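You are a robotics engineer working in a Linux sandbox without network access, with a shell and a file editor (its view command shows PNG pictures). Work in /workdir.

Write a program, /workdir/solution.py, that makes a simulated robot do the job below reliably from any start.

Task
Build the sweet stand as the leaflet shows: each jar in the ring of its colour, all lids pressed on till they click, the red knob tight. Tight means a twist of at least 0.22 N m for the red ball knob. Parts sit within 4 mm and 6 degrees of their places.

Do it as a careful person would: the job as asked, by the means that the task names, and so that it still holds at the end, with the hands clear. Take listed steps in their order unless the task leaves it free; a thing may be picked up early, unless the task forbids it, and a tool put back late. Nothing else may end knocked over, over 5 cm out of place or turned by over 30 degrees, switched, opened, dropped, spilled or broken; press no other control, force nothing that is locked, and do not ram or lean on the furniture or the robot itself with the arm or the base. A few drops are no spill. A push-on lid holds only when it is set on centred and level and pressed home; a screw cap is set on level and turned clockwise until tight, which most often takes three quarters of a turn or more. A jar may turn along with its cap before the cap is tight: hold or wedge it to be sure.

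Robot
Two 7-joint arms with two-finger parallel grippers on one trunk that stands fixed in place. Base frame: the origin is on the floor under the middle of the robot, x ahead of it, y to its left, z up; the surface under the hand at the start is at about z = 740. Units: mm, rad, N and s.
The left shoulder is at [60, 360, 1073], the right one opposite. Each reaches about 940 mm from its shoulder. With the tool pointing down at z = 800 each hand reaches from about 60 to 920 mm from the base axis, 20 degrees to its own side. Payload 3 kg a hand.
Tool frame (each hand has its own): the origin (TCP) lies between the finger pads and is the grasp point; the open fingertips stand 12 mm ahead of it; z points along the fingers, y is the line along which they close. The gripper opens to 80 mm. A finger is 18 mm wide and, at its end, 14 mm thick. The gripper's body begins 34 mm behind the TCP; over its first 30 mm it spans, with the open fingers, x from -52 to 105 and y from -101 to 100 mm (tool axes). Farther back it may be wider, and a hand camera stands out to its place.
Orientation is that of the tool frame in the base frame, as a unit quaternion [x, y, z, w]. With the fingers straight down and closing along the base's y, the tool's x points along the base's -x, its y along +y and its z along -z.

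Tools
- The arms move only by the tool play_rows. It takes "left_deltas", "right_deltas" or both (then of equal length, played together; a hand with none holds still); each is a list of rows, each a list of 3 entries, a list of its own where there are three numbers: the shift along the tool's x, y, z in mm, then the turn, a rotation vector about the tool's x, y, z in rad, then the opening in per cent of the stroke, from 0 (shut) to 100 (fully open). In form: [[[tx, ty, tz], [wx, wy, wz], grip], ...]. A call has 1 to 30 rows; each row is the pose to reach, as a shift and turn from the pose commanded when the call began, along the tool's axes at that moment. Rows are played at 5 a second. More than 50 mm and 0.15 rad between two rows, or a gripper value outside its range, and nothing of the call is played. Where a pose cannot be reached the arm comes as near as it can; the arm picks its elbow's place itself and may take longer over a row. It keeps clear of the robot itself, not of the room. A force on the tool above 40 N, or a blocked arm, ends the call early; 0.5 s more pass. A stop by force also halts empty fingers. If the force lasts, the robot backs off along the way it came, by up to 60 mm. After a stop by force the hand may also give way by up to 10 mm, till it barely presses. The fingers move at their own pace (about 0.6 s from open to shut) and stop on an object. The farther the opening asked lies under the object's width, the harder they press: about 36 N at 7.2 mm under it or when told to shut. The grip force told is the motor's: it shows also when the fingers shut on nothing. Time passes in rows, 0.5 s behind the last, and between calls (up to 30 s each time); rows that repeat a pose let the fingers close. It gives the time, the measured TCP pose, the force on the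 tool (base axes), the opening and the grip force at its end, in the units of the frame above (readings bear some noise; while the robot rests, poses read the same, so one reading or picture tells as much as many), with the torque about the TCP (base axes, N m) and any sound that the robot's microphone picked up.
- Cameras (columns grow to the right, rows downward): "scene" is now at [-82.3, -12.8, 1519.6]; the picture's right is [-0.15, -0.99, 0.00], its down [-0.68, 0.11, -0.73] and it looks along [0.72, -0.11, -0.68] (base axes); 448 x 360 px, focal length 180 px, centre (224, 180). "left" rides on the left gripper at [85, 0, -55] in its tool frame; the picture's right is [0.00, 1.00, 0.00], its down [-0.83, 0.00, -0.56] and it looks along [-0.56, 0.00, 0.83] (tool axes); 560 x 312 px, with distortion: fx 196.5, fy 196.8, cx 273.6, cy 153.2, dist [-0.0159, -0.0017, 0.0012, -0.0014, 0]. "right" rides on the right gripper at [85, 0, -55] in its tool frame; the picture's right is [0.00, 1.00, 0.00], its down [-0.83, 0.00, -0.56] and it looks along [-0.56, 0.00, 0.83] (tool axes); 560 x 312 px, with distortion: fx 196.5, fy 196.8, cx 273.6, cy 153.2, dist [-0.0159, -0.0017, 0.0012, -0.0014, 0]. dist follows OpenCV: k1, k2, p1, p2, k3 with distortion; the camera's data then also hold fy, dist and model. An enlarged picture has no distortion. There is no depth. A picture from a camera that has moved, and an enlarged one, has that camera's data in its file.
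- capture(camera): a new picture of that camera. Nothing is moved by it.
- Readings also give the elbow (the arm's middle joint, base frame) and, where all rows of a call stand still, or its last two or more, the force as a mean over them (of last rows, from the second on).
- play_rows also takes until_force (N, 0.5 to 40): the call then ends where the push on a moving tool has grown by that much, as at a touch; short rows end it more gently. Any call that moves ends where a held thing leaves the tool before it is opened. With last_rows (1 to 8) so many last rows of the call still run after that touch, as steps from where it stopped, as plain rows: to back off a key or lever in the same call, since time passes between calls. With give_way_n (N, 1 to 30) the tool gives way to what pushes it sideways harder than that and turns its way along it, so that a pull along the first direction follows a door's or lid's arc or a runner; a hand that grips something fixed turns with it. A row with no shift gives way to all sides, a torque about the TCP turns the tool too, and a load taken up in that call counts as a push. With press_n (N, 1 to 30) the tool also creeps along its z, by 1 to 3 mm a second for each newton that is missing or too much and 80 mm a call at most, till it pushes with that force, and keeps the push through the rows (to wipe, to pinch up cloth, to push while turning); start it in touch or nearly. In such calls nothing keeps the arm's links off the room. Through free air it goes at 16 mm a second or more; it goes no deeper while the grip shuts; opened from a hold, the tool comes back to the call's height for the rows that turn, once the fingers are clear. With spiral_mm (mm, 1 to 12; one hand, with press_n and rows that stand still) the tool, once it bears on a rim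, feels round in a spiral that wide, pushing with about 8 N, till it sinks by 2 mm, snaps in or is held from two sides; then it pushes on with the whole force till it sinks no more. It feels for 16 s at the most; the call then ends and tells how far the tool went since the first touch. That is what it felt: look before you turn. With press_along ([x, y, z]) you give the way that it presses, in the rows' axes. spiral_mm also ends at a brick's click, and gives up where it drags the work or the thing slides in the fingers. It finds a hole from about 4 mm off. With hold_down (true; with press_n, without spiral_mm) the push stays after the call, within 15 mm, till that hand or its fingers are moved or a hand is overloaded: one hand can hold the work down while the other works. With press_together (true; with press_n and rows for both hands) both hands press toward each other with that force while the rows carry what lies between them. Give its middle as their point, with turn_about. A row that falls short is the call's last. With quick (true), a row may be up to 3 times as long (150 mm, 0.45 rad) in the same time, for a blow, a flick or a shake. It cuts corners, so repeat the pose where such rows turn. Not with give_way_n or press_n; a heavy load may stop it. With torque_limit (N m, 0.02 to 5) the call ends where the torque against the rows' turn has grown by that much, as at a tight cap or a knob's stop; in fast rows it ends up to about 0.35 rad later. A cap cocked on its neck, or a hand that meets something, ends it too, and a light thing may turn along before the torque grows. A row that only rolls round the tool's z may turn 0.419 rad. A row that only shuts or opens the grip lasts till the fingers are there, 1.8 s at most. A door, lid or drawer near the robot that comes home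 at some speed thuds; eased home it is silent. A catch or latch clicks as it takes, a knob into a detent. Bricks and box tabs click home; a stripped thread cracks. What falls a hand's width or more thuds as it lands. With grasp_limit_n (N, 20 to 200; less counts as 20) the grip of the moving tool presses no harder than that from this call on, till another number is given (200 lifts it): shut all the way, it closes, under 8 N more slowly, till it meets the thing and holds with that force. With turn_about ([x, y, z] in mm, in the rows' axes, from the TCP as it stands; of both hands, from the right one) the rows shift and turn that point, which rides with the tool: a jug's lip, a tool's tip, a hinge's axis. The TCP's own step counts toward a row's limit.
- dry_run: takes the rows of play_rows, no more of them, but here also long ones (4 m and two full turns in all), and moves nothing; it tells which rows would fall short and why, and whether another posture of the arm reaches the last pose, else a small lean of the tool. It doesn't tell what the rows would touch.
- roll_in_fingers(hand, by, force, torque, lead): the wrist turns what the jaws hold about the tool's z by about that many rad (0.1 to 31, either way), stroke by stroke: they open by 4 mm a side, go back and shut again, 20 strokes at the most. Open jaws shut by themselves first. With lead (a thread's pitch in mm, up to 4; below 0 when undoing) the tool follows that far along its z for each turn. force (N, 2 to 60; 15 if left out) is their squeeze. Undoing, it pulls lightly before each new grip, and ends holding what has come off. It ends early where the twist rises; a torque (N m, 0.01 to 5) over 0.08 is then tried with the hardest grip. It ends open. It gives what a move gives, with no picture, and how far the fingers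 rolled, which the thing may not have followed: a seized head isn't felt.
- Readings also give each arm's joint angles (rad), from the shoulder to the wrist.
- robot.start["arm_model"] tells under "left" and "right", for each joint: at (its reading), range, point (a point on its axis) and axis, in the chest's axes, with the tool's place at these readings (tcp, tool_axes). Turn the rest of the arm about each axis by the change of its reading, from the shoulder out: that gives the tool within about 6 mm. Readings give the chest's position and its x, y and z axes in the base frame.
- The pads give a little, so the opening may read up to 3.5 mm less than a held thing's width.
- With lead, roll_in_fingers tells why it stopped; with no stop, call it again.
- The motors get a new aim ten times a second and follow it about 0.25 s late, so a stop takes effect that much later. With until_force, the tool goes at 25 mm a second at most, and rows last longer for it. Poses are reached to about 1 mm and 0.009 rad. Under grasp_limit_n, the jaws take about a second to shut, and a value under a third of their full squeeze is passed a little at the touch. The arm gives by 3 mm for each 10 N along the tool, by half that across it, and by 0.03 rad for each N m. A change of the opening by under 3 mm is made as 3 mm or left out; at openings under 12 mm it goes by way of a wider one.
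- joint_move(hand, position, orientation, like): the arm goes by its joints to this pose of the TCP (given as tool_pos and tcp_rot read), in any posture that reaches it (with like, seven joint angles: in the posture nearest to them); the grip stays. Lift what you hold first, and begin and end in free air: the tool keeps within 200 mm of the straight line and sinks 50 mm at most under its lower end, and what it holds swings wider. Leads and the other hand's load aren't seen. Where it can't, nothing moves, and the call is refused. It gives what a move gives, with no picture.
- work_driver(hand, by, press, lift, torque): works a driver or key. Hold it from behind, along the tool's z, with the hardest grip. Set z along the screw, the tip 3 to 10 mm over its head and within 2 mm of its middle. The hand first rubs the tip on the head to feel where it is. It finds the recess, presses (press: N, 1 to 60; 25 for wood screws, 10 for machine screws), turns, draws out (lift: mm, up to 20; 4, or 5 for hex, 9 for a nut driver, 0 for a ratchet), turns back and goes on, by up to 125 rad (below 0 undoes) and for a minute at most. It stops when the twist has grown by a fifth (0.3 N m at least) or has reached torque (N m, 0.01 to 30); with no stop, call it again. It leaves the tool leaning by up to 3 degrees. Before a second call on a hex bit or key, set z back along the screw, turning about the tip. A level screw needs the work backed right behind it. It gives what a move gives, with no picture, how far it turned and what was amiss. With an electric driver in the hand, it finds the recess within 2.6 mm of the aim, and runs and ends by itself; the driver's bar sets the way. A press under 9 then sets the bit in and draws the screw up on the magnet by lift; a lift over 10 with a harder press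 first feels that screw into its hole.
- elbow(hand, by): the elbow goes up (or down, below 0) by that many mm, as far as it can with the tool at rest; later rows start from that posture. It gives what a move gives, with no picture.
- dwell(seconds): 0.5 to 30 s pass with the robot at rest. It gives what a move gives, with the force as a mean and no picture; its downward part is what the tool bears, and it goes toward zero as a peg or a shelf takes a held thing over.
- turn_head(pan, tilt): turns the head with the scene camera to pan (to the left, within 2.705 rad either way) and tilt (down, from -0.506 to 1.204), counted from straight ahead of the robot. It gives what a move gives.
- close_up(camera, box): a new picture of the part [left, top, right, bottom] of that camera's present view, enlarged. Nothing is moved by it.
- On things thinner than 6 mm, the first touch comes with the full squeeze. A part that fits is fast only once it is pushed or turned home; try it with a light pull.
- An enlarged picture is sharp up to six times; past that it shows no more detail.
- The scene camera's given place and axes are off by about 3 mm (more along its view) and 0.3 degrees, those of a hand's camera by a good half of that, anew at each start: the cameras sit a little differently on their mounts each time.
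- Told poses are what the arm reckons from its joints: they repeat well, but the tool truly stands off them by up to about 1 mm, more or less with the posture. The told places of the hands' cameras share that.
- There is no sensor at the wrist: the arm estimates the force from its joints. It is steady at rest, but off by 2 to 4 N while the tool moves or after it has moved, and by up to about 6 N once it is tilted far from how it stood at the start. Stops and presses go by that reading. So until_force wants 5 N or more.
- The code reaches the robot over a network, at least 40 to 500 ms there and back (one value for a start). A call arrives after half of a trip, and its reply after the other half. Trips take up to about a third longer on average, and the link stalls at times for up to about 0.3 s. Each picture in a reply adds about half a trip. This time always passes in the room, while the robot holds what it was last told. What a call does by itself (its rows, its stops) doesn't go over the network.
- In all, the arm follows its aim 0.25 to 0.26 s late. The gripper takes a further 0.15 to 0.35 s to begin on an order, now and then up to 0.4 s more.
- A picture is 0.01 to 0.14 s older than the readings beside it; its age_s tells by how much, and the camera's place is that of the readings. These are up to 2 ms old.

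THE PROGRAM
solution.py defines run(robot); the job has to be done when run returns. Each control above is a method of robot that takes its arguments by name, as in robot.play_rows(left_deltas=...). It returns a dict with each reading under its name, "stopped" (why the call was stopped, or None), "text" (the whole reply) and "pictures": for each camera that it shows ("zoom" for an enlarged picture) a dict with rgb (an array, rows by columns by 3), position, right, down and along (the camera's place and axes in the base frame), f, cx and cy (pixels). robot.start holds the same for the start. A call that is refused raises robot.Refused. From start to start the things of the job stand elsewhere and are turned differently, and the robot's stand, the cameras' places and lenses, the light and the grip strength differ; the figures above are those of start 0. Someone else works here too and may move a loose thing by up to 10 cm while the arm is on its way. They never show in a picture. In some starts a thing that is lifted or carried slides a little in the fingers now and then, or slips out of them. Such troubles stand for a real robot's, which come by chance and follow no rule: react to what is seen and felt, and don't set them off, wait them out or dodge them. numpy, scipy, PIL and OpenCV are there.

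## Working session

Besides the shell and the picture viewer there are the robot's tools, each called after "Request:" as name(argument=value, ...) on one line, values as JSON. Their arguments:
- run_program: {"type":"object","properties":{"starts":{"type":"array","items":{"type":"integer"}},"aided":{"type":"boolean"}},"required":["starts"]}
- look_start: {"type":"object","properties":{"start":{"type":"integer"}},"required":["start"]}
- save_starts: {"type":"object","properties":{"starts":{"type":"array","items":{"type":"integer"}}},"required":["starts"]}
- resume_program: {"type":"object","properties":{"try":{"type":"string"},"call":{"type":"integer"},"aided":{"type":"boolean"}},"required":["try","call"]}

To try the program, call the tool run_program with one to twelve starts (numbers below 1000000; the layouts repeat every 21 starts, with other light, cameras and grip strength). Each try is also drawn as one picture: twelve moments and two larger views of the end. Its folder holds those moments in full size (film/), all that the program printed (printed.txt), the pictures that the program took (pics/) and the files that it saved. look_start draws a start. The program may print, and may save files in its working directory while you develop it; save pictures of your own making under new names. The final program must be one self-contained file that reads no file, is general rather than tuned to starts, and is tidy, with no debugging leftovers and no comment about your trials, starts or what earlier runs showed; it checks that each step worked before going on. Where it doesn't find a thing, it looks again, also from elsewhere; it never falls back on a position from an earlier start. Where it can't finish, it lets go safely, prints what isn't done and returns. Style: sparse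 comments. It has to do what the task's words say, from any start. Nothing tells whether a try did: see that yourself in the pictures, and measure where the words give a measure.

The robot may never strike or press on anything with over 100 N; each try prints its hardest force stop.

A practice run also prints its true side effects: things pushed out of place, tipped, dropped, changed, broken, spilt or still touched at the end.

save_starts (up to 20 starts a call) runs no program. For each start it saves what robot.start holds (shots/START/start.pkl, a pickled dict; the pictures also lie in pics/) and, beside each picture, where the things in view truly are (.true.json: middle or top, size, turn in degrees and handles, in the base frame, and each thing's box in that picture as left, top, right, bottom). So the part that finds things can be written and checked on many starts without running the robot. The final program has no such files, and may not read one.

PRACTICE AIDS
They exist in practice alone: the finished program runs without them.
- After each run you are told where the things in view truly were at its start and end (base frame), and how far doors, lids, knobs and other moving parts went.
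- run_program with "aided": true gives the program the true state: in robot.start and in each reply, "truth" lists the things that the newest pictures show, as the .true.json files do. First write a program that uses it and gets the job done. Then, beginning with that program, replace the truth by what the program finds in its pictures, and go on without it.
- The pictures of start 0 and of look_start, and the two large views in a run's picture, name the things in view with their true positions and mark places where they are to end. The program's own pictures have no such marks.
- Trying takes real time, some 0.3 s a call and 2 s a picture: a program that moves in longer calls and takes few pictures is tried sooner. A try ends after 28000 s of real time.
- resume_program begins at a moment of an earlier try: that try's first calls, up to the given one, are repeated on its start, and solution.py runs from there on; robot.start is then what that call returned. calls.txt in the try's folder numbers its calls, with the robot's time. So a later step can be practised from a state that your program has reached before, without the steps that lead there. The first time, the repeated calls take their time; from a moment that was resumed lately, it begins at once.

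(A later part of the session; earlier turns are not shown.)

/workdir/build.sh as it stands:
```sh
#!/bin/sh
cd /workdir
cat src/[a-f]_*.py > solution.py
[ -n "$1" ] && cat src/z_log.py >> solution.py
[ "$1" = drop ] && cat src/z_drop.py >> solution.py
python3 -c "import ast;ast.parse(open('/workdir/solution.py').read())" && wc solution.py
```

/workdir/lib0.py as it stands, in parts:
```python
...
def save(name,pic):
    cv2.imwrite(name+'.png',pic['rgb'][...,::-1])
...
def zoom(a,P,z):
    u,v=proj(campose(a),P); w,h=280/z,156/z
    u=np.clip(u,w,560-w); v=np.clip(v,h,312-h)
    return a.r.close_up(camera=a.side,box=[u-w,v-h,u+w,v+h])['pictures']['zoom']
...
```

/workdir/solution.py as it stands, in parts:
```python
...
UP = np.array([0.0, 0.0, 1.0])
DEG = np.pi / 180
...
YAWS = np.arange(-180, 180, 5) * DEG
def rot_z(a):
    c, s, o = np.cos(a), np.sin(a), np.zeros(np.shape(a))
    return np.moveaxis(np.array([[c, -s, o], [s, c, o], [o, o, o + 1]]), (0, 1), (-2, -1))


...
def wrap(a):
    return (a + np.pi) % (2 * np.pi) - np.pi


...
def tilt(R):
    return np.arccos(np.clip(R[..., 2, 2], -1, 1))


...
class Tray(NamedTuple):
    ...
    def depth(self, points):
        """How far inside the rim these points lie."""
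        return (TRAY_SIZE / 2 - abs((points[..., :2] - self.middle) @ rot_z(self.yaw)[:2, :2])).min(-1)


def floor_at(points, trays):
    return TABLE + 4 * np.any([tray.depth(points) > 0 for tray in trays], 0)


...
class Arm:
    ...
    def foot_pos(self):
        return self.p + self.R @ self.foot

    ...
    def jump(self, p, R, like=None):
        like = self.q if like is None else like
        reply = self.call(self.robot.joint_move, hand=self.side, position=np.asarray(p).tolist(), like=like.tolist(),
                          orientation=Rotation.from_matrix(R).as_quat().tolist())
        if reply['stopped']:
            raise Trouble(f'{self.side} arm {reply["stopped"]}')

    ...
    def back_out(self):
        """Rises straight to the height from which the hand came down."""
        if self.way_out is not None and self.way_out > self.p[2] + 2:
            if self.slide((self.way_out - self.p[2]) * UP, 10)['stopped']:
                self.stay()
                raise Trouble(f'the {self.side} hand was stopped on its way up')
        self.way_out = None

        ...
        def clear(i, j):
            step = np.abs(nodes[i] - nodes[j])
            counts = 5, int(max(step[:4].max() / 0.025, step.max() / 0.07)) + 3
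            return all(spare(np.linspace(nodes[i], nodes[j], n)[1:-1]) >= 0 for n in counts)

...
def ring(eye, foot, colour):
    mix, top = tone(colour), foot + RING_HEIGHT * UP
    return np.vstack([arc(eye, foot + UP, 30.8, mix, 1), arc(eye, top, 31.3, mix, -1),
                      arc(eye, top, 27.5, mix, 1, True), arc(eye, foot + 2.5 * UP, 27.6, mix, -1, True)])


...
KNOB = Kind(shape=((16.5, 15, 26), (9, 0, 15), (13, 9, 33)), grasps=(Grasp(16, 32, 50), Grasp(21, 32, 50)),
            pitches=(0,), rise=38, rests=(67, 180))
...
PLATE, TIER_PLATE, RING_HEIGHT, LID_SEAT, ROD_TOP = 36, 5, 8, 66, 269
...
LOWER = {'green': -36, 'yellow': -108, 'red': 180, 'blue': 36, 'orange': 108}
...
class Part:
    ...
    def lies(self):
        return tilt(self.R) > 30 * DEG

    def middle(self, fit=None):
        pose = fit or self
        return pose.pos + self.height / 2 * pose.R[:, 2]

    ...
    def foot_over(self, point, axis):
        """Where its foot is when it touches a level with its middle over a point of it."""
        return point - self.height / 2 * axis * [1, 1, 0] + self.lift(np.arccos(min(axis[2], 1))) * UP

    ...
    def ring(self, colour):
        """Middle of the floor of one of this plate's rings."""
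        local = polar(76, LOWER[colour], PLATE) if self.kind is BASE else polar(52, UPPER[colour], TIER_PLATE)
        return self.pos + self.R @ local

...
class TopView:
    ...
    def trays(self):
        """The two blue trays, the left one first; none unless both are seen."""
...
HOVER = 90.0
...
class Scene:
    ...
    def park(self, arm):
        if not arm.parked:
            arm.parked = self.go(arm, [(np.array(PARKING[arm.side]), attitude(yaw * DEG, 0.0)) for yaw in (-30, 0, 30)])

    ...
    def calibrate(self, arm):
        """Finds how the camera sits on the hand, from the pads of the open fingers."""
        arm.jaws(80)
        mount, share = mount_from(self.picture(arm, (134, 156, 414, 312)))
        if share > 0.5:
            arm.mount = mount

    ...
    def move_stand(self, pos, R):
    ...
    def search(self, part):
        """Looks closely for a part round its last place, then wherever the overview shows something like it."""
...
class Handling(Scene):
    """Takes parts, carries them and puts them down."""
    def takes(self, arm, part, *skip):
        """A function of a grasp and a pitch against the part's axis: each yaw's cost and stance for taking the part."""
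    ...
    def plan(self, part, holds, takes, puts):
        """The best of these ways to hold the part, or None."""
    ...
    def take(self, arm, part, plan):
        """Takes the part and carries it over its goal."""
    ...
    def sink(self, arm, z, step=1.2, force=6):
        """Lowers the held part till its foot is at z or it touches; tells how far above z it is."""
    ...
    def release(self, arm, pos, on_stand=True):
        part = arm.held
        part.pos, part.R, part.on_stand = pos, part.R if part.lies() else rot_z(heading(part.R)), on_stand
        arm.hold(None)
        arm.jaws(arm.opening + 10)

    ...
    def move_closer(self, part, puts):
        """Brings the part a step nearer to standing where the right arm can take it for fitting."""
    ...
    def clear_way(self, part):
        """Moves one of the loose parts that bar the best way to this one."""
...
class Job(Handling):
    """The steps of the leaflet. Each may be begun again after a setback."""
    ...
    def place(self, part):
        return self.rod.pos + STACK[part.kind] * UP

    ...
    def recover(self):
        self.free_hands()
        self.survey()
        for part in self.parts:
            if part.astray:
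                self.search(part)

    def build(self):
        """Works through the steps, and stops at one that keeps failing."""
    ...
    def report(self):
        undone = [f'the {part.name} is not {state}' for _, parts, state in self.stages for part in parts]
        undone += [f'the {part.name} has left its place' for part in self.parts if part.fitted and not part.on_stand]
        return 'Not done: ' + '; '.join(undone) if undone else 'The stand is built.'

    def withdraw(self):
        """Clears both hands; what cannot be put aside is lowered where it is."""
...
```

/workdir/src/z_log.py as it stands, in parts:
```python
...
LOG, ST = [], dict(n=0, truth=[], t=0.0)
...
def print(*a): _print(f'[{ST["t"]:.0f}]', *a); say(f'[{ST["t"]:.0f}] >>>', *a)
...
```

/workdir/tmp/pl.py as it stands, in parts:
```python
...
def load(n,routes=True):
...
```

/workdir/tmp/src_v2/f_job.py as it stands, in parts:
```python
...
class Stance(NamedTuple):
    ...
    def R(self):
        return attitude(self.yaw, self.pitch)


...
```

```bash
cd /workdir && cat > src/z_resume.py <<'E'

def prepared(robot):
    job = Job(robot)
    job.move_stand(np.array([789., -195., 740.]), rot_z(4.5 * DEG))
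    job.trays = [Tray(np.array([776., 112.]), -4.5 * DEG), Tray(np.array([770., -502.]), 4.5 * DEG)]
    job.obstacles = {'peg of the long sleeve': (894, 218, 6, 740., 775.), 'peg of the short sleeve': (886, 129, 6, 740., 775.)}
    def on(p, pos): p.pos, p.R, p.on_stand, p.fitted = pos, job.base.R, True, True
    for c, l in zip(LOWER, job.lids):
        on(job.jars[c], job.base.ring(c)); on(l, job.base.ring(c) + LID_SEAT * UP)
    for p in (job.long, job.tier, job.short): on(p, job.place(p))
    job.knob.pos, job.knob.misses, job.knob.seat = np.array([660., -80., 740.]), 1, job.place(job.knob)
    for stage in job.stages[:7]: stage[1].clear()
    return job
def _run(robot):
    job = prepared(robot)
    try: job.build()
    finally:
        with suppress(Trouble): job.withdraw()
        print(job.report())
E
./build.sh log && cat src/z_resume.py >> solution.py && python3 -m py_compile solution.py
```

```text
 1812 11750 91392 solution.py
```

Request:
resume_program(try="035_start113", call=429)

```text
start 113: the program ran to its end; ended at 1355 s after 256 calls; force stops 0; side effects: none; picture: runs/037_start113/film.png
truly, at the start (base frame, mm): sweet stand base middle [789.0, -195.0, 874.0], turned -86.0 degrees; red sweet jar middle [797.0, 145.0, 781.0], turned 178.0 degrees; yellow sweet jar middle [662.0, 86.0, 781.0], turned 21.0 degrees; green sweet jar middle [764.0, 1.0, 781.0], turned 8.0 degrees; blue sweet jar middle [675.0, 238.0, 781.0], turned 7.0 degrees; orange sweet jar middle [655.0, 11.0, 781.0], turned 83.0 degrees; pink sweet jar middle [771.0, 76.0, 781.0], turned -180.0 degrees; purple sweet jar middle [668.0, 162.0, 781.0], turned -118.0 degrees; white sweet jar middle [785.0, 228.0, 781.0], turned 170.0 degrees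; long spacer sleeve middle [894.0, 218.0, 806.0], turned -5.0 degrees; short spacer sleeve middle [886.0, 129.0, 774.0], turned 168.0 degrees; upper tier middle [838.0, -555.0, 764.0], turned -86.0 degrees; jar lid middle [607.0, -236.0, 754.0], turned -24.0 degrees; jar lid middle [725.0, -391.0, 758.0], turned 4.0 degrees; jar lid middle [805.0, -386.0, 758.0], turned 4.0 degrees; jar lid middle [873.0, -420.0, 758.0], turned 1.0 degrees
truly, at the end (base frame, mm): sweet stand base middle [789.0, -195.0, 874.0], turned -86.0 degrees; red sweet jar middle [714.0, -201.0, 813.0], turned 153.0 degrees; yellow sweet jar middle [772.0, -268.0, 813.0], turned 6.0 degrees; green sweet jar middle [853.0, -235.0, 813.0], turned -16.0 degrees; blue sweet jar middle [847.0, -146.0, 813.0], turned -104.0 degrees; orange sweet jar middle [760.0, -125.0, 813.0], turned -16.0 degrees; pink sweet jar middle [766.0, -242.0, 943.0], turned 151.0 degrees; purple sweet jar middle [841.0, -190.0, 943.0], turned 152.0 degrees; white sweet jar middle [760.0, -153.0, 943.0], turned 95.0 degrees; long spacer sleeve middle [789.0, -195.0, 838.0], turned -60.0 degrees; short spacer sleeve middle [788.0, -196.0, 971.0], turned 156.0 degrees; upper tier middle [788.0, -195.0, 921.0], turned -86.0 degrees; jar lid middle [766.0, -242.0, 986.0], turned -4.0 degrees; jar lid middle [847.0, -146.0, 856.0], turned -72.0 degrees; jar lid middle [772.0, -268.0, 856.0], turned -11.0 degrees; jar lid middle [853.0, -235.0, 856.0], turned 66.0 degrees
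[1355] The stand is built.
[1355] cpu 60
```

```bash
cd /workdir && ./build.sh && sed -n 1,45p runs/037_start113/log.txt | cut -c1-230 && python3 - <<'E'
import glob,pickle
from PIL import Image, ImageDraw
L=[d for d in pickle.load(open('runs/037_start113/log.pkl','rb')) if d['k']=='pic']
F=sorted(glob.glob('runs/037_start113/pics/*zoom.png'),key=lambda f:int(f.split('/')[-1].split('_')[0]))[-len(L):]
sel=[(d,f) for d,f in zip(L,F) if 'overview' not in d['by'] and 'calibrate' not in d['by']][:15]
W,H=480,267; m=Image.new('RGB',(W*3,H*5))
for i,(d,f) in enumerate(sel):
    im=Image.open(f).convert('RGB').point(lambda v:int(255*(v/255)**0.7)).resize((W,H)); ImageDraw.Draw(im).text((4,4),f"#{d['n']} {d['side']} {d['by'][-3:]}",fill='yellow'); m.paste(im,(i%3*W,i//3*H))
m.save('tmp/m113.png')
E
```

```text
 1731 11005 85781 solution.py
    #1 mount_from pad_outline share 0.91 moved [-0.5  0.9 -0.7] tilt 179.8 
    #2 mount_from pad_outline share 0.90 moved [0.2 1.2 4.1] tilt 179.2 
  [811] survey ['knob'] cpu 1.4
  [819] seek ('knob', array([598.3, -68.6, 756.5]), '->', array([578.6, -67.1, 747.6]), 69, 0.78, 200) cpu 1.5
  [819] search ('knob', array([578.6, -67.1, 748.9]), 69, None) cpu 1.5
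  [824] plan ('knob', [660.0, -80.0, 740.0], (16, (0, -15), (0, -25))) cpu 0.7
  [824] plan ('knob', [579.0, -67.0, 749.0], (17, (10, 175), (-59, -170))) cpu 0.3
  [824] plan ('knob', [579.0, -67.0, 749.0], (17, (10, 175), (-59, 155))) cpu 0.2
    #15 locate knob share 0.77 moved [ 0.5 -0.1 -0.3] tilt 68.7 
    #16 locate knob share 0.93 moved [ 0.2 -0.2 -0. ] tilt 68.7 
  [852] take ('left', 'knob', 31.6) cpu 0.5
    #17 check_hold knob share 0.88 moved [-0. -0.  0.] tilt 0.0 
  [858] sink 728 12.7 force [4.3 1.1 4.2] cpu 0.0
  [877] seek ('knob', array([660. , -79.7, 756.5]), '->', array([659.5, -78.9, 740.3]), 0, 0.68, 132) cpu 2.0
  [877] search ('knob', array([659.5, -78.9, 740. ]), 0, None) cpu 2.0
  [877] relay ('knob', 0, True, array([659.5, -78.9, 740. ])) cpu 10.5
  [877] plan ('knob', [660.0, -79.0, 740.0], (16, (0, -15), (0, -25))) cpu 0.7
    #21 locate knob share 0.92 moved [ 0.5 -0.2  0. ] tilt 0.0 
    #22 locate knob share 0.87 moved [-1.2  0.   0.4] tilt 0.0 
  [898] take ('right', 'knob', 32.0) cpu 0.6
    #23 check_hold knob share 0.70 moved [-0.1  0.1 -0.4] tilt 0.0 
    #23 check_hold knob share 0.79 moved [ 1.3 -0.6  1.6] tilt 0.0 
    #23 check_hold knob share 0.27 moved [ 0.4 -0.2  0.8] tilt 0.0 
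    #23 check_hold knob share 0.10 moved [ 0.2 -0.1  0.3] tilt 0.0 
    #23 check_hold knob share 0.07 moved [-0.1  0.1 -0.2] tilt 0.0 
    #23 check_hold knob share 0.14 moved [-0.1  0.  -0.1] tilt 0.0 
    #23 check_hold knob share 0.12 moved [ 0.  -0.   0.1] tilt 0.0 
    #23 locate short sleeve share 0.89 moved [-1.  -0.7 -0.5] tilt 0.0 
    #24 check_hold knob share 0.87 moved [ 0.1 -0.  -0.1] tilt 0.0 
    #24 locate short sleeve share 0.86 moved [-0.5 -0.1 -0.9] tilt 0.0 
  [907] sink 1002 6.0 force [ 3.  -0.3 -1. ] cpu 0.0
  [922] start_knob knob DONE cpu 12.1
    #25 locate knob share 0.75 moved [ 0.2 -0.8 -0.2] tilt 0.0 
    #26 locate knob share 0.70 moved [-0.6  0.1  0.1] tilt 0.0 
    ! 999.8 ['fingers rolled: 17.453'] [789.2, -195.6, 1028.9] 48.8 ['_run', 'build', 'g', 'tighten', 'call']
    ! 1072.6 ['fingers rolled: 13.509', 'stopped: the twist at the wrist rose to the torque asked for'] [789.2, -195.3, 1026.1] 48.8 ['_run', 'build', 'g', 'tighten', 'call']
    ! STOP 1072.6 the twist at the wrist rose to the torque asked for [789.2, -195.3, 1026.1] [0.5, -1.1, -1.2] ['_run', 'build', 'g', 'tighten', 'call']
  [1075] tighten knob DONE cpu 1.0
  [1075] plan ('purple jar', [669.0, 161.0, 744.0], (47, (5, 70), (5, -20))) cpu 5.9
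    #27 locate purple jar share 0.89 moved [-0.1  1.1 -0.3] tilt 0.0 
    #28 locate purple jar share 0.94 moved [-0.2  0.  -1. ] tilt 0.0 
  [1106] take ('right', 'purple jar', 53.0) cpu 5.0
    #29 check_hold purple jar share 0.69 moved [ 0.  -0.  -0.6] tilt 0.0 
    #29 check_hold purple jar share 0.59 moved [ 0.9 -0.2  1.9] tilt 0.0 
    #29 check_hold purple jar share 0.27 moved [ 1.  -0.4  1.7] tilt 0.0 
```

View /workdir/tmp/m113.png

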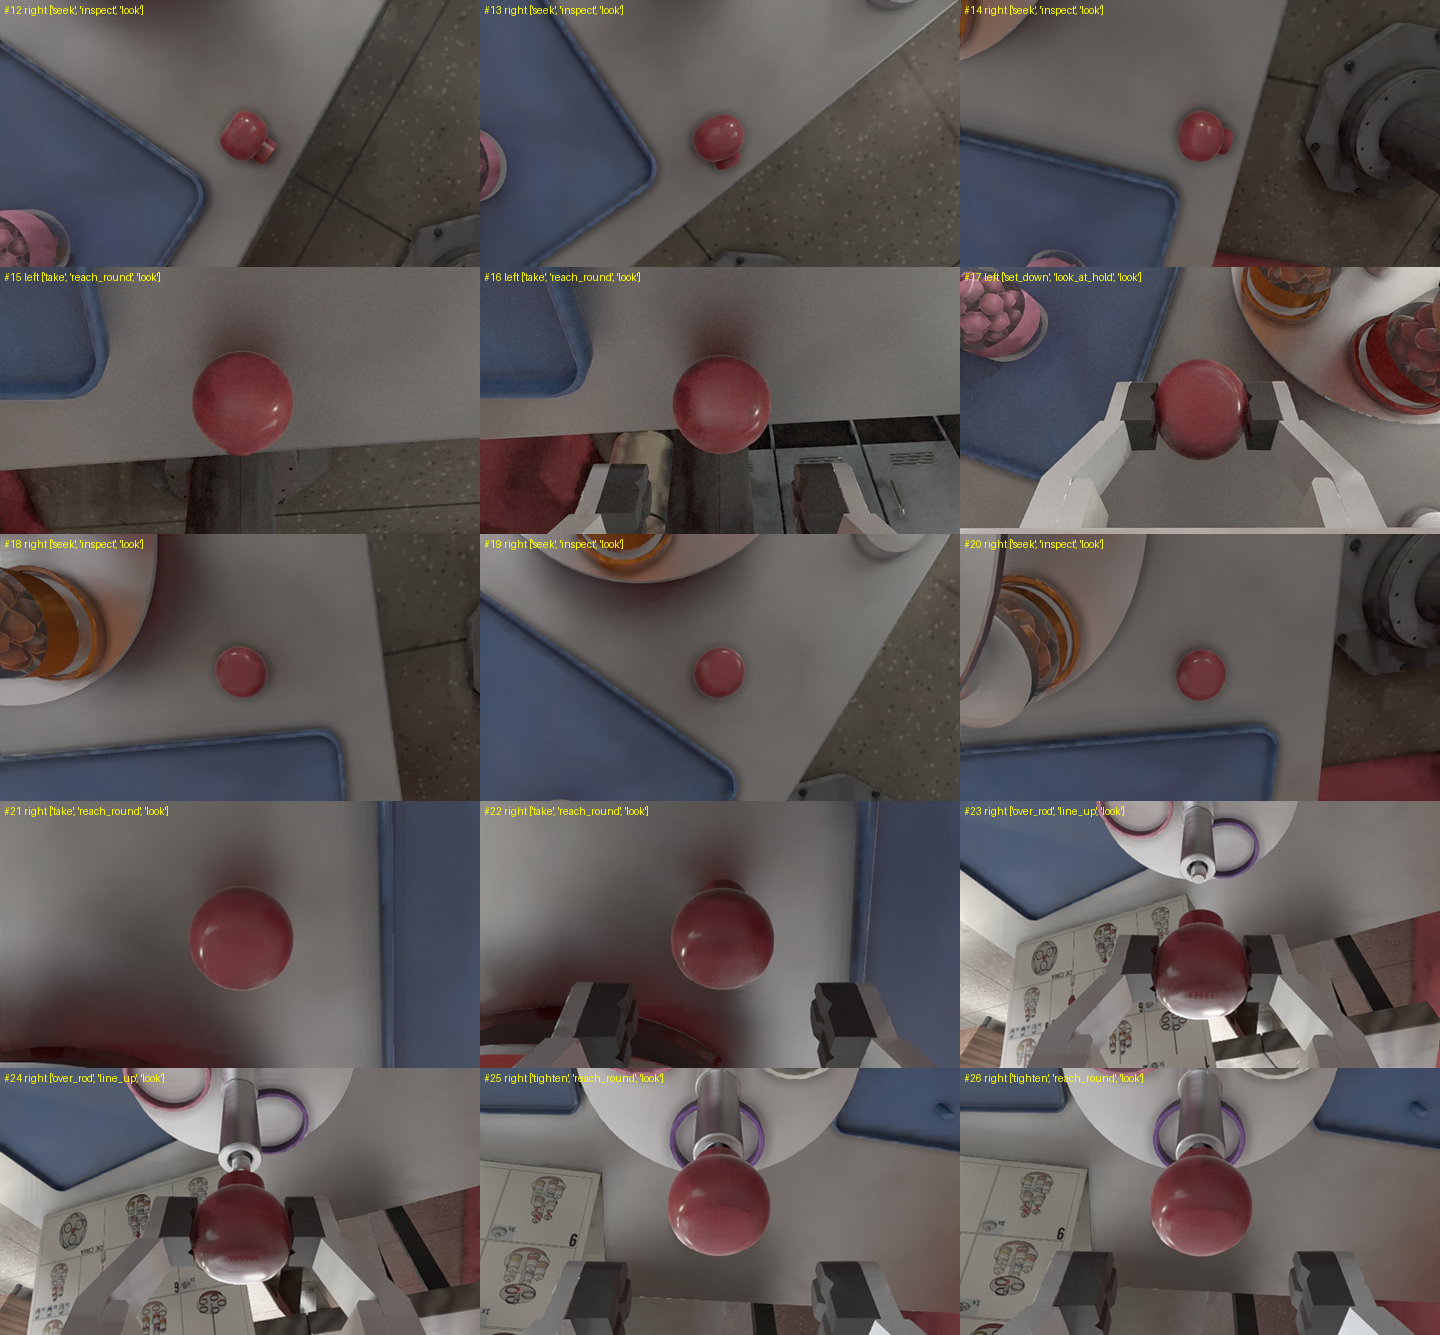

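```bash
cd /workdir && cat > src/z_lay.py <<'E'

_gaps = Arm.gaps
def gaps(self, q, space):
    h = self.held
    if ST.get('lay'): self.held = None
    try: return _gaps(self, q, space)
    finally: self.held = h
Arm.gaps = gaps
_take0 = Handling.take
def take0(self, arm, part, plan):
    print('take', arm.side, part.name, 'lies' if part.lies() else 'stands', part.middle(), 'az', round(np.arctan2(part.R[1, 2], part.R[0, 2]) / DEG), tuple(plan.grasp), 'depth', round(float(self.trays[0].depth(part.middle()))))
    return _take0(self, arm, part, plan)
Handling.take = take0
def lay(job, xy, az):
    k, xy = job.knob, np.array(xy, float); spot = np.r_[xy, floor_at(xy, job.trays)]
    for arm in job.arms: job.park(arm)
    plans = {}
    for arm in job.arms:
        p0 = job.puts(arm, k, spot + 9 * UP, HOVER - 9, slant=67 * DEG)
        def puts(g, pitch):
            c, s = p0(g, pitch); return c + np.where(abs(wrap(YAWS + np.pi * (pitch < 0) - az * DEG)) < 4 * DEG, 0, np.inf), s
        plans[arm] = job.plan(k, [(0, KNOB.grasps[0], p * DEG) for p in (-55, -45, 40, 50)], job.takes(arm, k), puts)
    if not any(plans.values()): return print('cannot lay', xy, az)
    arm = min(filter(plans.get, plans), key=lambda a: plans[a].cost); R = plans[arm].put.R
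    ST['lay'] = True
    try:
        job.take(arm, k, plans[arm])
        foot = k.foot_over(spot, R @ arm.axes[:, 2]); arm.jump(foot + 25 * UP - R @ arm.foot, R); job.sink(arm, foot[2] + 1)
        job.release(arm, arm.foot_pos(), on_stand=False); arm.back_out()
    finally: ST['lay'] = False
    job.search(k); k.misses = 1; k.turned_round = 0
    print('LAID', xy, az, '->', k.middle(), round(tilt(k.R) / DEG))
def right_it(job):
    k = job.knob
    for _ in range(5):
        try:
            if not k.lies(): return print('UPRIGHT', k.pos)
            if not job.move_closer(k, job.puts(job.right, k, job.place(k), k.kind.rise)) and not job.clear_way(k): print('no way'); k.misses += 1
        except Trouble as e: print('setback', e); job.recover()
    print('NOT RIGHTED')
def _run(robot):
    job = prepared(robot)
    for arm in job.arms: job.calibrate(arm)
    job.recover(); right_it(job)
    for xy, az in (((645, -55), 175), ((740, -12), -5), ((640, -110), 90), ((650, -56), -5), ((780, 20), -60), ((780, -16), 175), ((650, -110), -110)):
        try: lay(job, xy, az)
        except Trouble as e: print('lay failed', e); job.recover()
        right_it(job)
    job.withdraw()
E
./build.sh log && cat src/z_resume.py src/z_lay.py >> solution.py && python3 -m py_compile solution.py
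```

```text
 1812 11750 91392 solution.py
```

Request:
resume_program(try="035_start113", call=429)

```text
start 113: the program ran to its end; ended at 1317 s after 263 calls; force stops 0; side effects: none; picture: runs/038_start113/film.png
truly, at the start (base frame, mm): sweet stand base middle [789.0, -195.0, 874.0], turned -86.0 degrees; red sweet jar middle [797.0, 145.0, 781.0], turned 178.0 degrees; yellow sweet jar middle [662.0, 86.0, 781.0], turned 21.0 degrees; green sweet jar middle [764.0, 1.0, 781.0], turned 8.0 degrees; blue sweet jar middle [675.0, 238.0, 781.0], turned 7.0 degrees; orange sweet jar middle [655.0, 11.0, 781.0], turned 83.0 degrees; pink sweet jar middle [771.0, 76.0, 781.0], turned -180.0 degrees; purple sweet jar middle [668.0, 162.0, 781.0], turned -118.0 degrees; white sweet jar middle [785.0, 228.0, 781.0], turned 170.0 degrees; long spacer sleeve middle [894.0, 218.0, 806.0], turned -5.0 degrees; short spacer sleeve middle [886.0, 129.0, 774.0], turned 168.0 degrees; upper tier middle [838.0, -555.0, 764.0], turned -86.0 degrees; jar lid middle [607.0, -236.0, 754.0], turned -24.0 degrees; jar lid middle [725.0, -391.0, 758.0], turned 4.0 degrees; jar lid middle [805.0, -386.0, 758.0], turned 4.0 degrees; jar lid middle [873.0, -420.0, 758.0], turned 1.0 degrees
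truly, at the end (base frame, mm): sweet stand base middle [789.0, -198.0, 874.0], turned -85.0 degrees; red sweet jar middle [714.0, -206.0, 813.0], turned 148.0 degrees; yellow sweet jar middle [773.0, -272.0, 813.0], turned 6.0 degrees; green sweet jar middle [855.0, -237.0, 813.0], turned -18.0 degrees; blue sweet jar middle [846.0, -147.0, 813.0], turned -104.0 degrees; orange sweet jar middle [759.0, -129.0, 813.0], turned -19.0 degrees; pink sweet jar middle [699.0, 79.0, 781.0], turned 121.0 degrees; purple sweet jar middle [668.0, 161.0, 781.0], turned -117.0 degrees; white sweet jar middle [785.0, 227.0, 781.0], turned 170.0 degrees; long spacer sleeve middle [789.0, -198.0, 838.0], turned -54.0 degrees; short spacer sleeve middle [790.0, -198.0, 971.0], turned -130.0 degrees; upper tier middle [790.0, -198.0, 921.0], turned -20.0 degrees; jar lid middle [607.0, -236.0, 754.0], turned -24.0 degrees; jar lid middle [846.0, -147.0, 856.0], turned -72.0 degrees; jar lid middle [773.0, -272.0, 856.0], turned -11.0 degrees; jar lid middle [855.0, -237.0, 856.0], turned 65.0 degrees
[826] take left knob lies [593.9 -68.8 754.9] az -6 (17, 32, 42, 0.067, 0.0) depth -41
[879] UPRIGHT [660.  -79.8 740. ]
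[887] take left knob stands [660.  -79.8 756.5] az 0 (16, 32, 50, 0.067, 0.0) depth -46
[930] LAID [645. -55.] 175 -> [644.2 -52.9 755.2] 73
[937] take left knob lies [644.2 -52.9 755.2] az 172 (17, 32, 44, 0.067, 4.5) depth -21
[990] UPRIGHT [657.9 -80.4 740. ]
[997] cannot lay [740. -12.] -5
[997] UPRIGHT [657.9 -80.4 740. ]
[997] cannot lay [ 640. -110.] 90
[997] UPRIGHT [657.9 -80.4 740. ]
[997] take left knob stands [657.9 -80.4 756.5] az 0 (16, 32, 50, 0.067, 0.0) depth -47
[1051] LAID [650. -56.] -5 -> [686.2 -52.1 756. ] 178
[1056] take right knob lies [686.2 -52.1 756. ] az 136 (16, 32, 50, 0.067, 0.0) depth -17
[1130] take left knob lies [657.8 -79.8 755.8] az -92 (16, 32, 50, 0.067, 0.0) depth -46
[1183] no way
[1183] take left knob lies [651.8 -84.5 754.9] az 10 (16, 32, 50, 0.067, 0.0) depth -52
[1266] take left knob lies [659.7 -79.7 754.9] az 155 (16, 32, 50, 0.067, 0.0) depth -46
[1309] NOT RIGHTED
[1317] cannot lay [780.  20.] -60
[1317] UPRIGHT [659.3 -79.5 740. ]
[1317] cannot lay [780. -16.] 175
[1317] UPRIGHT [659.3 -79.5 740. ]
[1317] cannot lay [ 650. -110.] -110
[1317] UPRIGHT [659.3 -79.5 740. ]
[1317] cpu 186
```

```bash
cd /workdir && ./build.sh && grep -vE "check_hold" runs/038_start113/log.txt | cut -c1-210 | awk '!/plan .*None\) cpu/' | head -120; ls runs/038_start113/film
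```

```text
 1731 11005 85781 solution.py
    #1 mount_from pad_outline share 0.87 moved [-0.5  0.9 -0.7] tilt 179.8 
    #2 mount_from pad_outline share 0.88 moved [0.2 1.2 4.1] tilt 179.2 
  [813] survey ['knob'] cpu 1.5
  [821] seek ('knob', array([598.5, -69.1, 756.5]), '->', array([578.7, -67.2, 747.4]), 68, 0.76, 200) cpu 1.7
  [821] search ('knob', array([578.7, -67.2, 748.7]), 68, None) cpu 1.7
  [826] plan ('knob', [660.0, -80.0, 740.0], (16, (0, -15), (0, -25))) cpu 0.7
  [826] plan ('knob', [579.0, -67.0, 749.0], (17, (10, 175), (-58, -170))) cpu 0.3
  [826] plan ('knob', [579.0, -67.0, 749.0], (17, (10, 175), (-58, 155))) cpu 0.3
[826] >>> take left knob lies [593.9 -68.8 754.9] az -6 (17, 32, 42, 0.067, 0.0) depth -41
    #15 locate knob share 0.77 moved [ 0.6 -0.1 -0.2] tilt 68.1 
    #16 locate knob share 0.99 moved [ 0.2 -0.2 -0. ] tilt 68.1 
  [855] take ('left', 'knob', 31.5) cpu 0.5
  [861] sink 728 12.8 force [ 4.7 -1.   2.4] cpu 0.0
  [879] seek ('knob', array([660.5, -80.5, 756.6]), '->', array([660. , -79.8, 740.5]), 0, 0.65, 132) cpu 2.2
  [879] search ('knob', array([660. , -79.8, 740. ]), 0, None) cpu 2.2
  [879] relay ('knob', 0, True, array([660. , -79.8, 740. ])) cpu 11.4
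[879] >>> UPRIGHT [660.  -79.8 740. ]
  [887] plan ('knob', [660.0, -80.0, 740.0], (16, (-55, -170), (12, -5))) cpu 0.7
  [887] plan ('knob', [660.0, -80.0, 740.0], (16, (-55, 155), (12, -5))) cpu 0.7
[887] >>> take left knob stands [660.  -79.8 756.5] az 0 (16, 32, 50, 0.067, 0.0) depth -46
    #21 locate knob share 0.99 moved [ 0.3 -0.2 -0.5] tilt 0.0 
    #22 locate knob share 0.97 moved [-0.   0.1 -0.5] tilt 0.0 
  [908] take ('left', 'knob', 31.6) cpu 0.2
  [914] sink 750 3.9 force [0.6 2.3 2.3] cpu 0.0
  [930] seek ('knob', array([645.3, -54.8, 760.7]), '->', array([659.8, -55.2, 750. ]), 73, 0.75, 199) cpu 2.1
  [930] search ('knob', array([659.8, -55.2, 750.2]), 73, None) cpu 2.1
[930] >>> LAID [645. -55.] 175 -> [644.2 -52.9 755.2] 73
  [937] plan ('knob', [660.0, -80.0, 740.0], (16, (0, -15), (0, -25))) cpu 0.7
  [937] plan ('knob', [660.0, -55.0, 750.0], (17, (20, -10), (-53, -170))) cpu 0.3
  [937] plan ('knob', [660.0, -55.0, 750.0], (17, (20, -10), (-53, 155))) cpu 0.3
[937] >>> take left knob lies [644.2 -52.9 755.2] az 172 (17, 32, 44, 0.067, 4.5) depth -21
    #26 locate knob share 0.91 moved [ 0.9 -1.  -0.2] tilt 72.5 
    #27 locate knob share 0.86 moved [-0.4  0.2  0.1] tilt 72.5 
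  [968] take ('left', 'knob', 31.5) cpu 0.3
  [974] sink 728 13.2 force [ 5.4 -0.3  1. ] cpu 0.0
  [990] seek ('knob', array([659.8, -79.7, 756.6]), '->', array([657.9, -80.4, 739.2]), 0, 0.75, 132) cpu 2.0
  [990] search ('knob', array([657.9, -80.4, 740. ]), 0, None) cpu 2.0
  [990] relay ('knob', 0, True, array([657.9, -80.4, 740. ])) cpu 13.2
[990] >>> UPRIGHT [657.9 -80.4 740. ]
[997] >>> cannot lay [740. -12.] -5
[997] >>> UPRIGHT [657.9 -80.4 740. ]
[997] >>> cannot lay [ 640. -110.] 90
[997] >>> UPRIGHT [657.9 -80.4 740. ]
  [997] plan ('knob', [658.0, -80.0, 740.0], (16, (-55, -170), (12, 175))) cpu 1.7
  [997] plan ('knob', [658.0, -80.0, 740.0], (16, (-55, 155), (12, 175))) cpu 1.7
[997] >>> take left knob stands [657.9 -80.4 756.5] az 0 (16, 32, 50, 0.067, 0.0) depth -47
    #32 locate knob share 0.99 moved [ 0.5 -0.3 -0.5] tilt 0.0 
    #33 locate knob share 0.95 moved [-0.2 -0.4 -0.5] tilt 0.0 
  [1027] take ('left', 'knob', 31.7) cpu 0.4
  [1033] sink 750 3.7 force [0.2 0.9 2.9] cpu 0.0
  [1051] seek ('knob', array([649.9, -55.9, 760.5]), '->', array([686.7, -52.6, 771.7]), 178, 0.88, 335) cpu 1.9
  [1051] search ('knob', array([686.7, -52.6, 772.5]), 178, None) cpu 1.9
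[1051] >>> LAID [650. -56.] -5 -> [686.2 -52.1 756. ] 178
  [1056] relay ('knob', 90, False, array([686.7, -52.6, 772.5])) cpu 28.7
  [1056] plan ('knob', [687.0, -53.0, 773.0], (16, (-21, 90), (-20, -175))) cpu 5.0
  [1056] plan ('knob', [687.0, -53.0, 773.0], (16, (-21, 90), (-20, -175))) cpu 5.1
[1056] >>> take right knob lies [686.2 -52.1 756. ] az 136 (16, 32, 50, 0.067, 0.0) depth -17
    #37 locate knob share 0.80 moved [ 0.1 -1.2 -0. ] tilt 177.6 
    #38 locate knob share 0.74 moved [-0.   0.  -0.5] tilt 177.6 
  [1107] take ('right', 'knob', 31.5) cpu 0.9
  [1113] sink 762 10.5 force [ 1.7 -1.1  1.2] cpu 0.0
  [1124] seek ('knob', array([659.4, -80.7, 757.6]), '->', array([657.8, -79.4, 771.1]), 178, 0.81, 340) cpu 1.5
  [1124] search ('knob', array([657.8, -79.4, 772.3]), 178, None) cpu 1.5
  [1124] relay ('knob', 178, True, array([657.8, -79.4, 772.3])) cpu 13.1
  [1130] plan ('knob', [658.0, -79.0, 772.0], (16, (36, 10), (-53, -170))) cpu 1.1
  [1130] plan ('knob', [658.0, -79.0, 772.0], (16, (36, 10), (-53, 155))) cpu 1.6
[1130] >>> take left knob lies [657.8 -79.8 755.8] az -92 (16, 32, 50, 0.067, 0.0) depth -46
    #43 locate knob share 0.82 moved [ 1.  -0.6 -0.3] tilt 178.5 
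    #44 locate knob share 0.74 moved [-0.3 -0.1  0.1] tilt 178.5 
  [1154] take ('left', 'knob', 31.9) cpu 0.3
  [1160] sink 744 12.8 force [3.4 1.5 0.9] cpu 0.0
  [1176] seek ('knob', array([660.3, -79.8, 756.5]), '->', array([636.7, -87.3, 747. ]), 69, 0.79, 199) cpu 1.7
  [1176] search ('knob', array([636.7, -87.3, 749. ]), 69, None) cpu 1.7
  [1176] relay ('knob', 90, True, array([636.7, -87.3, 749. ])) cpu 5.5
  [1183] relay ('knob', 0, False, array([636.7, -87.3, 749. ])) cpu 11.9
  [1183] relay ('knob', 0, False, array([636.7, -87.3, 749. ])) cpu 11.8
  [1183] clear_way ('knob', False) cpu 9.6
[1183] >>> no way
  [1183] relay ('knob', 0, False, array([636.7, -87.3, 749. ])) cpu 12.0
  [1183] relay ('knob', 0, False, array([636.7, -87.3, 749. ])) cpu 11.4
  [1183] plan ('knob', [637.0, -87.0, 749.0], (16, (0, -170), (0, -25))) cpu 10.3
  [1183] plan ('knob', [637.0, -87.0, 749.0], (16, (0, -170), (0, -10))) cpu 10.6
[1183] >>> take left knob lies [651.8 -84.5 754.9] az 10 (16, 32, 50, 0.067, 0.0) depth -52
    #49 locate knob share 0.96 moved [ 0.4 -0.2 -0.5] tilt 68.9 
    #50 locate knob share 0.86 moved [-0.1 -0.1 -0.5] tilt 68.9 
  [1236] take ('left', 'knob', 31.3) cpu 0.9
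  [1242] sink 738 11.3 force [ 0.2  1.5 -0.1] cpu 0.0
  [1258] seek ('knob', array([661. , -79.9, 755.9]), '->', array([673.6, -86.1, 747. ]), 68, 0.82, 198) cpu 2.0
  [1258] search ('knob', array([673.6, -86.1, 748.7]), 68, None) cpu 2.0
  [1258] relay ('knob', 69, True, array([673.6, -86.1, 748.7])) cpu 24.1
  [1266] plan ('knob', [660.0, -80.0, 740.0], (16, (0, -15), (0, -25))) cpu 0.7
  [1266] plan ('knob', [674.0, -86.0, 749.0], (16, (10, -25), (-58, -170))) cpu 0.2
  [1266] plan ('knob', [674.0, -86.0, 749.0], (16, (10, -25), (-58, 155))) cpu 0.2
[1266] >>> take left knob lies [659.7 -79.7 754.9] az 155 (16, 32, 50, 0.067, 0.0) depth -46
    #55 locate knob share 0.89 moved [ 0.4 -0.4  0.2] tilt 68.1 
    #56 locate knob share 0.91 moved [-0.3  0.2  0. ] tilt 68.1 
  [1287] take ('left', 'knob', 31.3) cpu 0.2
  [1293] sink 728 12.2 force [3.4 2.7 1.8] cpu 0.0
  [1309] seek ('knob', array([660.2, -80.3, 756.6]), '->', array([659.3, -79.5, 739. ]), 0, 0.83, 132) cpu 1.7
  [1309] search ('knob', array([659.3, -79.5, 740. ]), 0, None) cpu 1.7
  [1309] relay ('knob', 0, True, array([659.3, -79.5, 740. ])) cpu 3.9
[1309] >>> NOT RIGHTED
[1317] >>> cannot lay [780.  20.] -60
[1317] >>> UPRIGHT [659.3 -79.5 740. ]
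[1317] >>> cannot lay [780. -16.] 175
[1317] >>> UPRIGHT [659.3 -79.5 740. ]
[1317] >>> cannot lay [ 650. -110.] -110
[1317] >>> UPRIGHT [659.3 -79.5 740. ]
[1317] >>> cpu 186
00_768s.png
01_810s.png
02_854s.png
03_901s.png
04_950s.png
05_1008s.png
06_1008s.png
07_1088s.png
08_1146s.png
09_1214s.png
10_1278s.png
11_1317s.png
```

View /workdir/runs/038_start113/film.png

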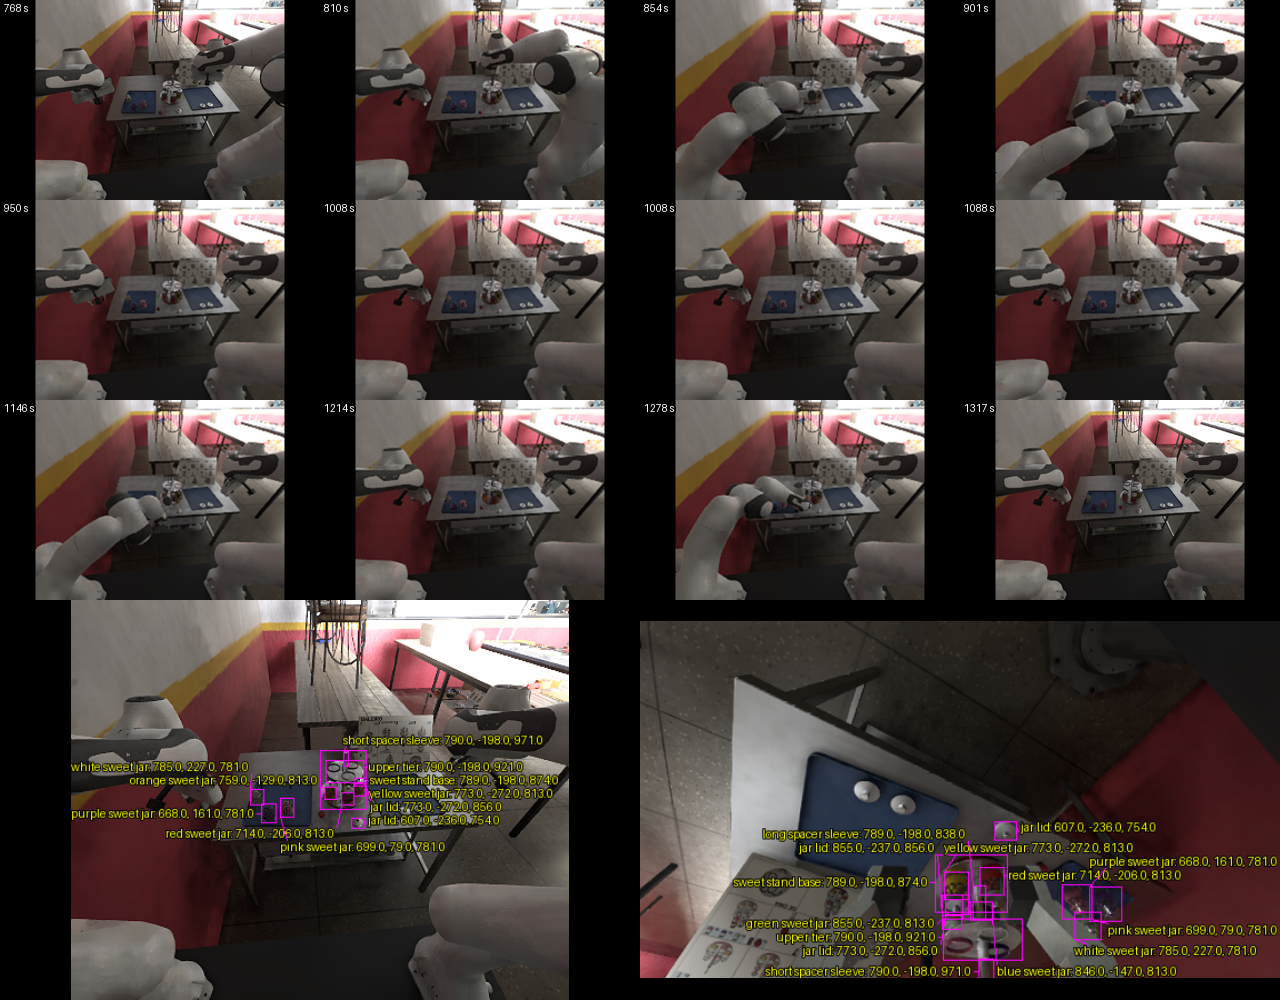

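```bash
cd /workdir && python3 - <<'E'
import glob,pickle
from PIL import Image, ImageDraw
F=sorted(glob.glob('runs/038_start113/film/*.png')); print(Image.open(F[0]).size)
m=Image.new('RGB',(260*6,320*2))
for i,f in enumerate(F):
    im=Image.open(f).convert('RGB'); s=im.size[0]/448
    im=im.crop((int(215*s),int(125*s),int(280*s),int(205*s))).resize((260,320),Image.BICUBIC); ImageDraw.Draw(im).text((4,4),f.split('/')[-1],fill='yellow'); m.paste(im,(i%6*260,i//6*320))
m.save('tmp/m1.png')
L=[d for d in pickle.load(open('runs/038_start113/log.pkl','rb')) if d['k']=='pic']
F=sorted(glob.glob('runs/038_start113/pics/*zoom.png'),key=lambda f:int(f.split('/')[-1].split('_')[0]))[-len(L):]
sel=[(d,f) for d,f in zip(L,F) if d['n']>=18]
W,H=266,148; m=Image.new('RGB',(W*6,H*8))
for i,(d,f) in enumerate(sel):
    im=Image.open(f).convert('RGB').point(lambda v:int(255*(v/255)**0.7)).resize((W,H)); ImageDraw.Draw(im).text((4,4),f"#{d['n']} {d['side']} {d['t']:.0f}",fill='yellow'); m.paste(im,(i%6*W,i//6*H))
m.save('tmp/m113.png')
E
```

```text
(640, 400)
```

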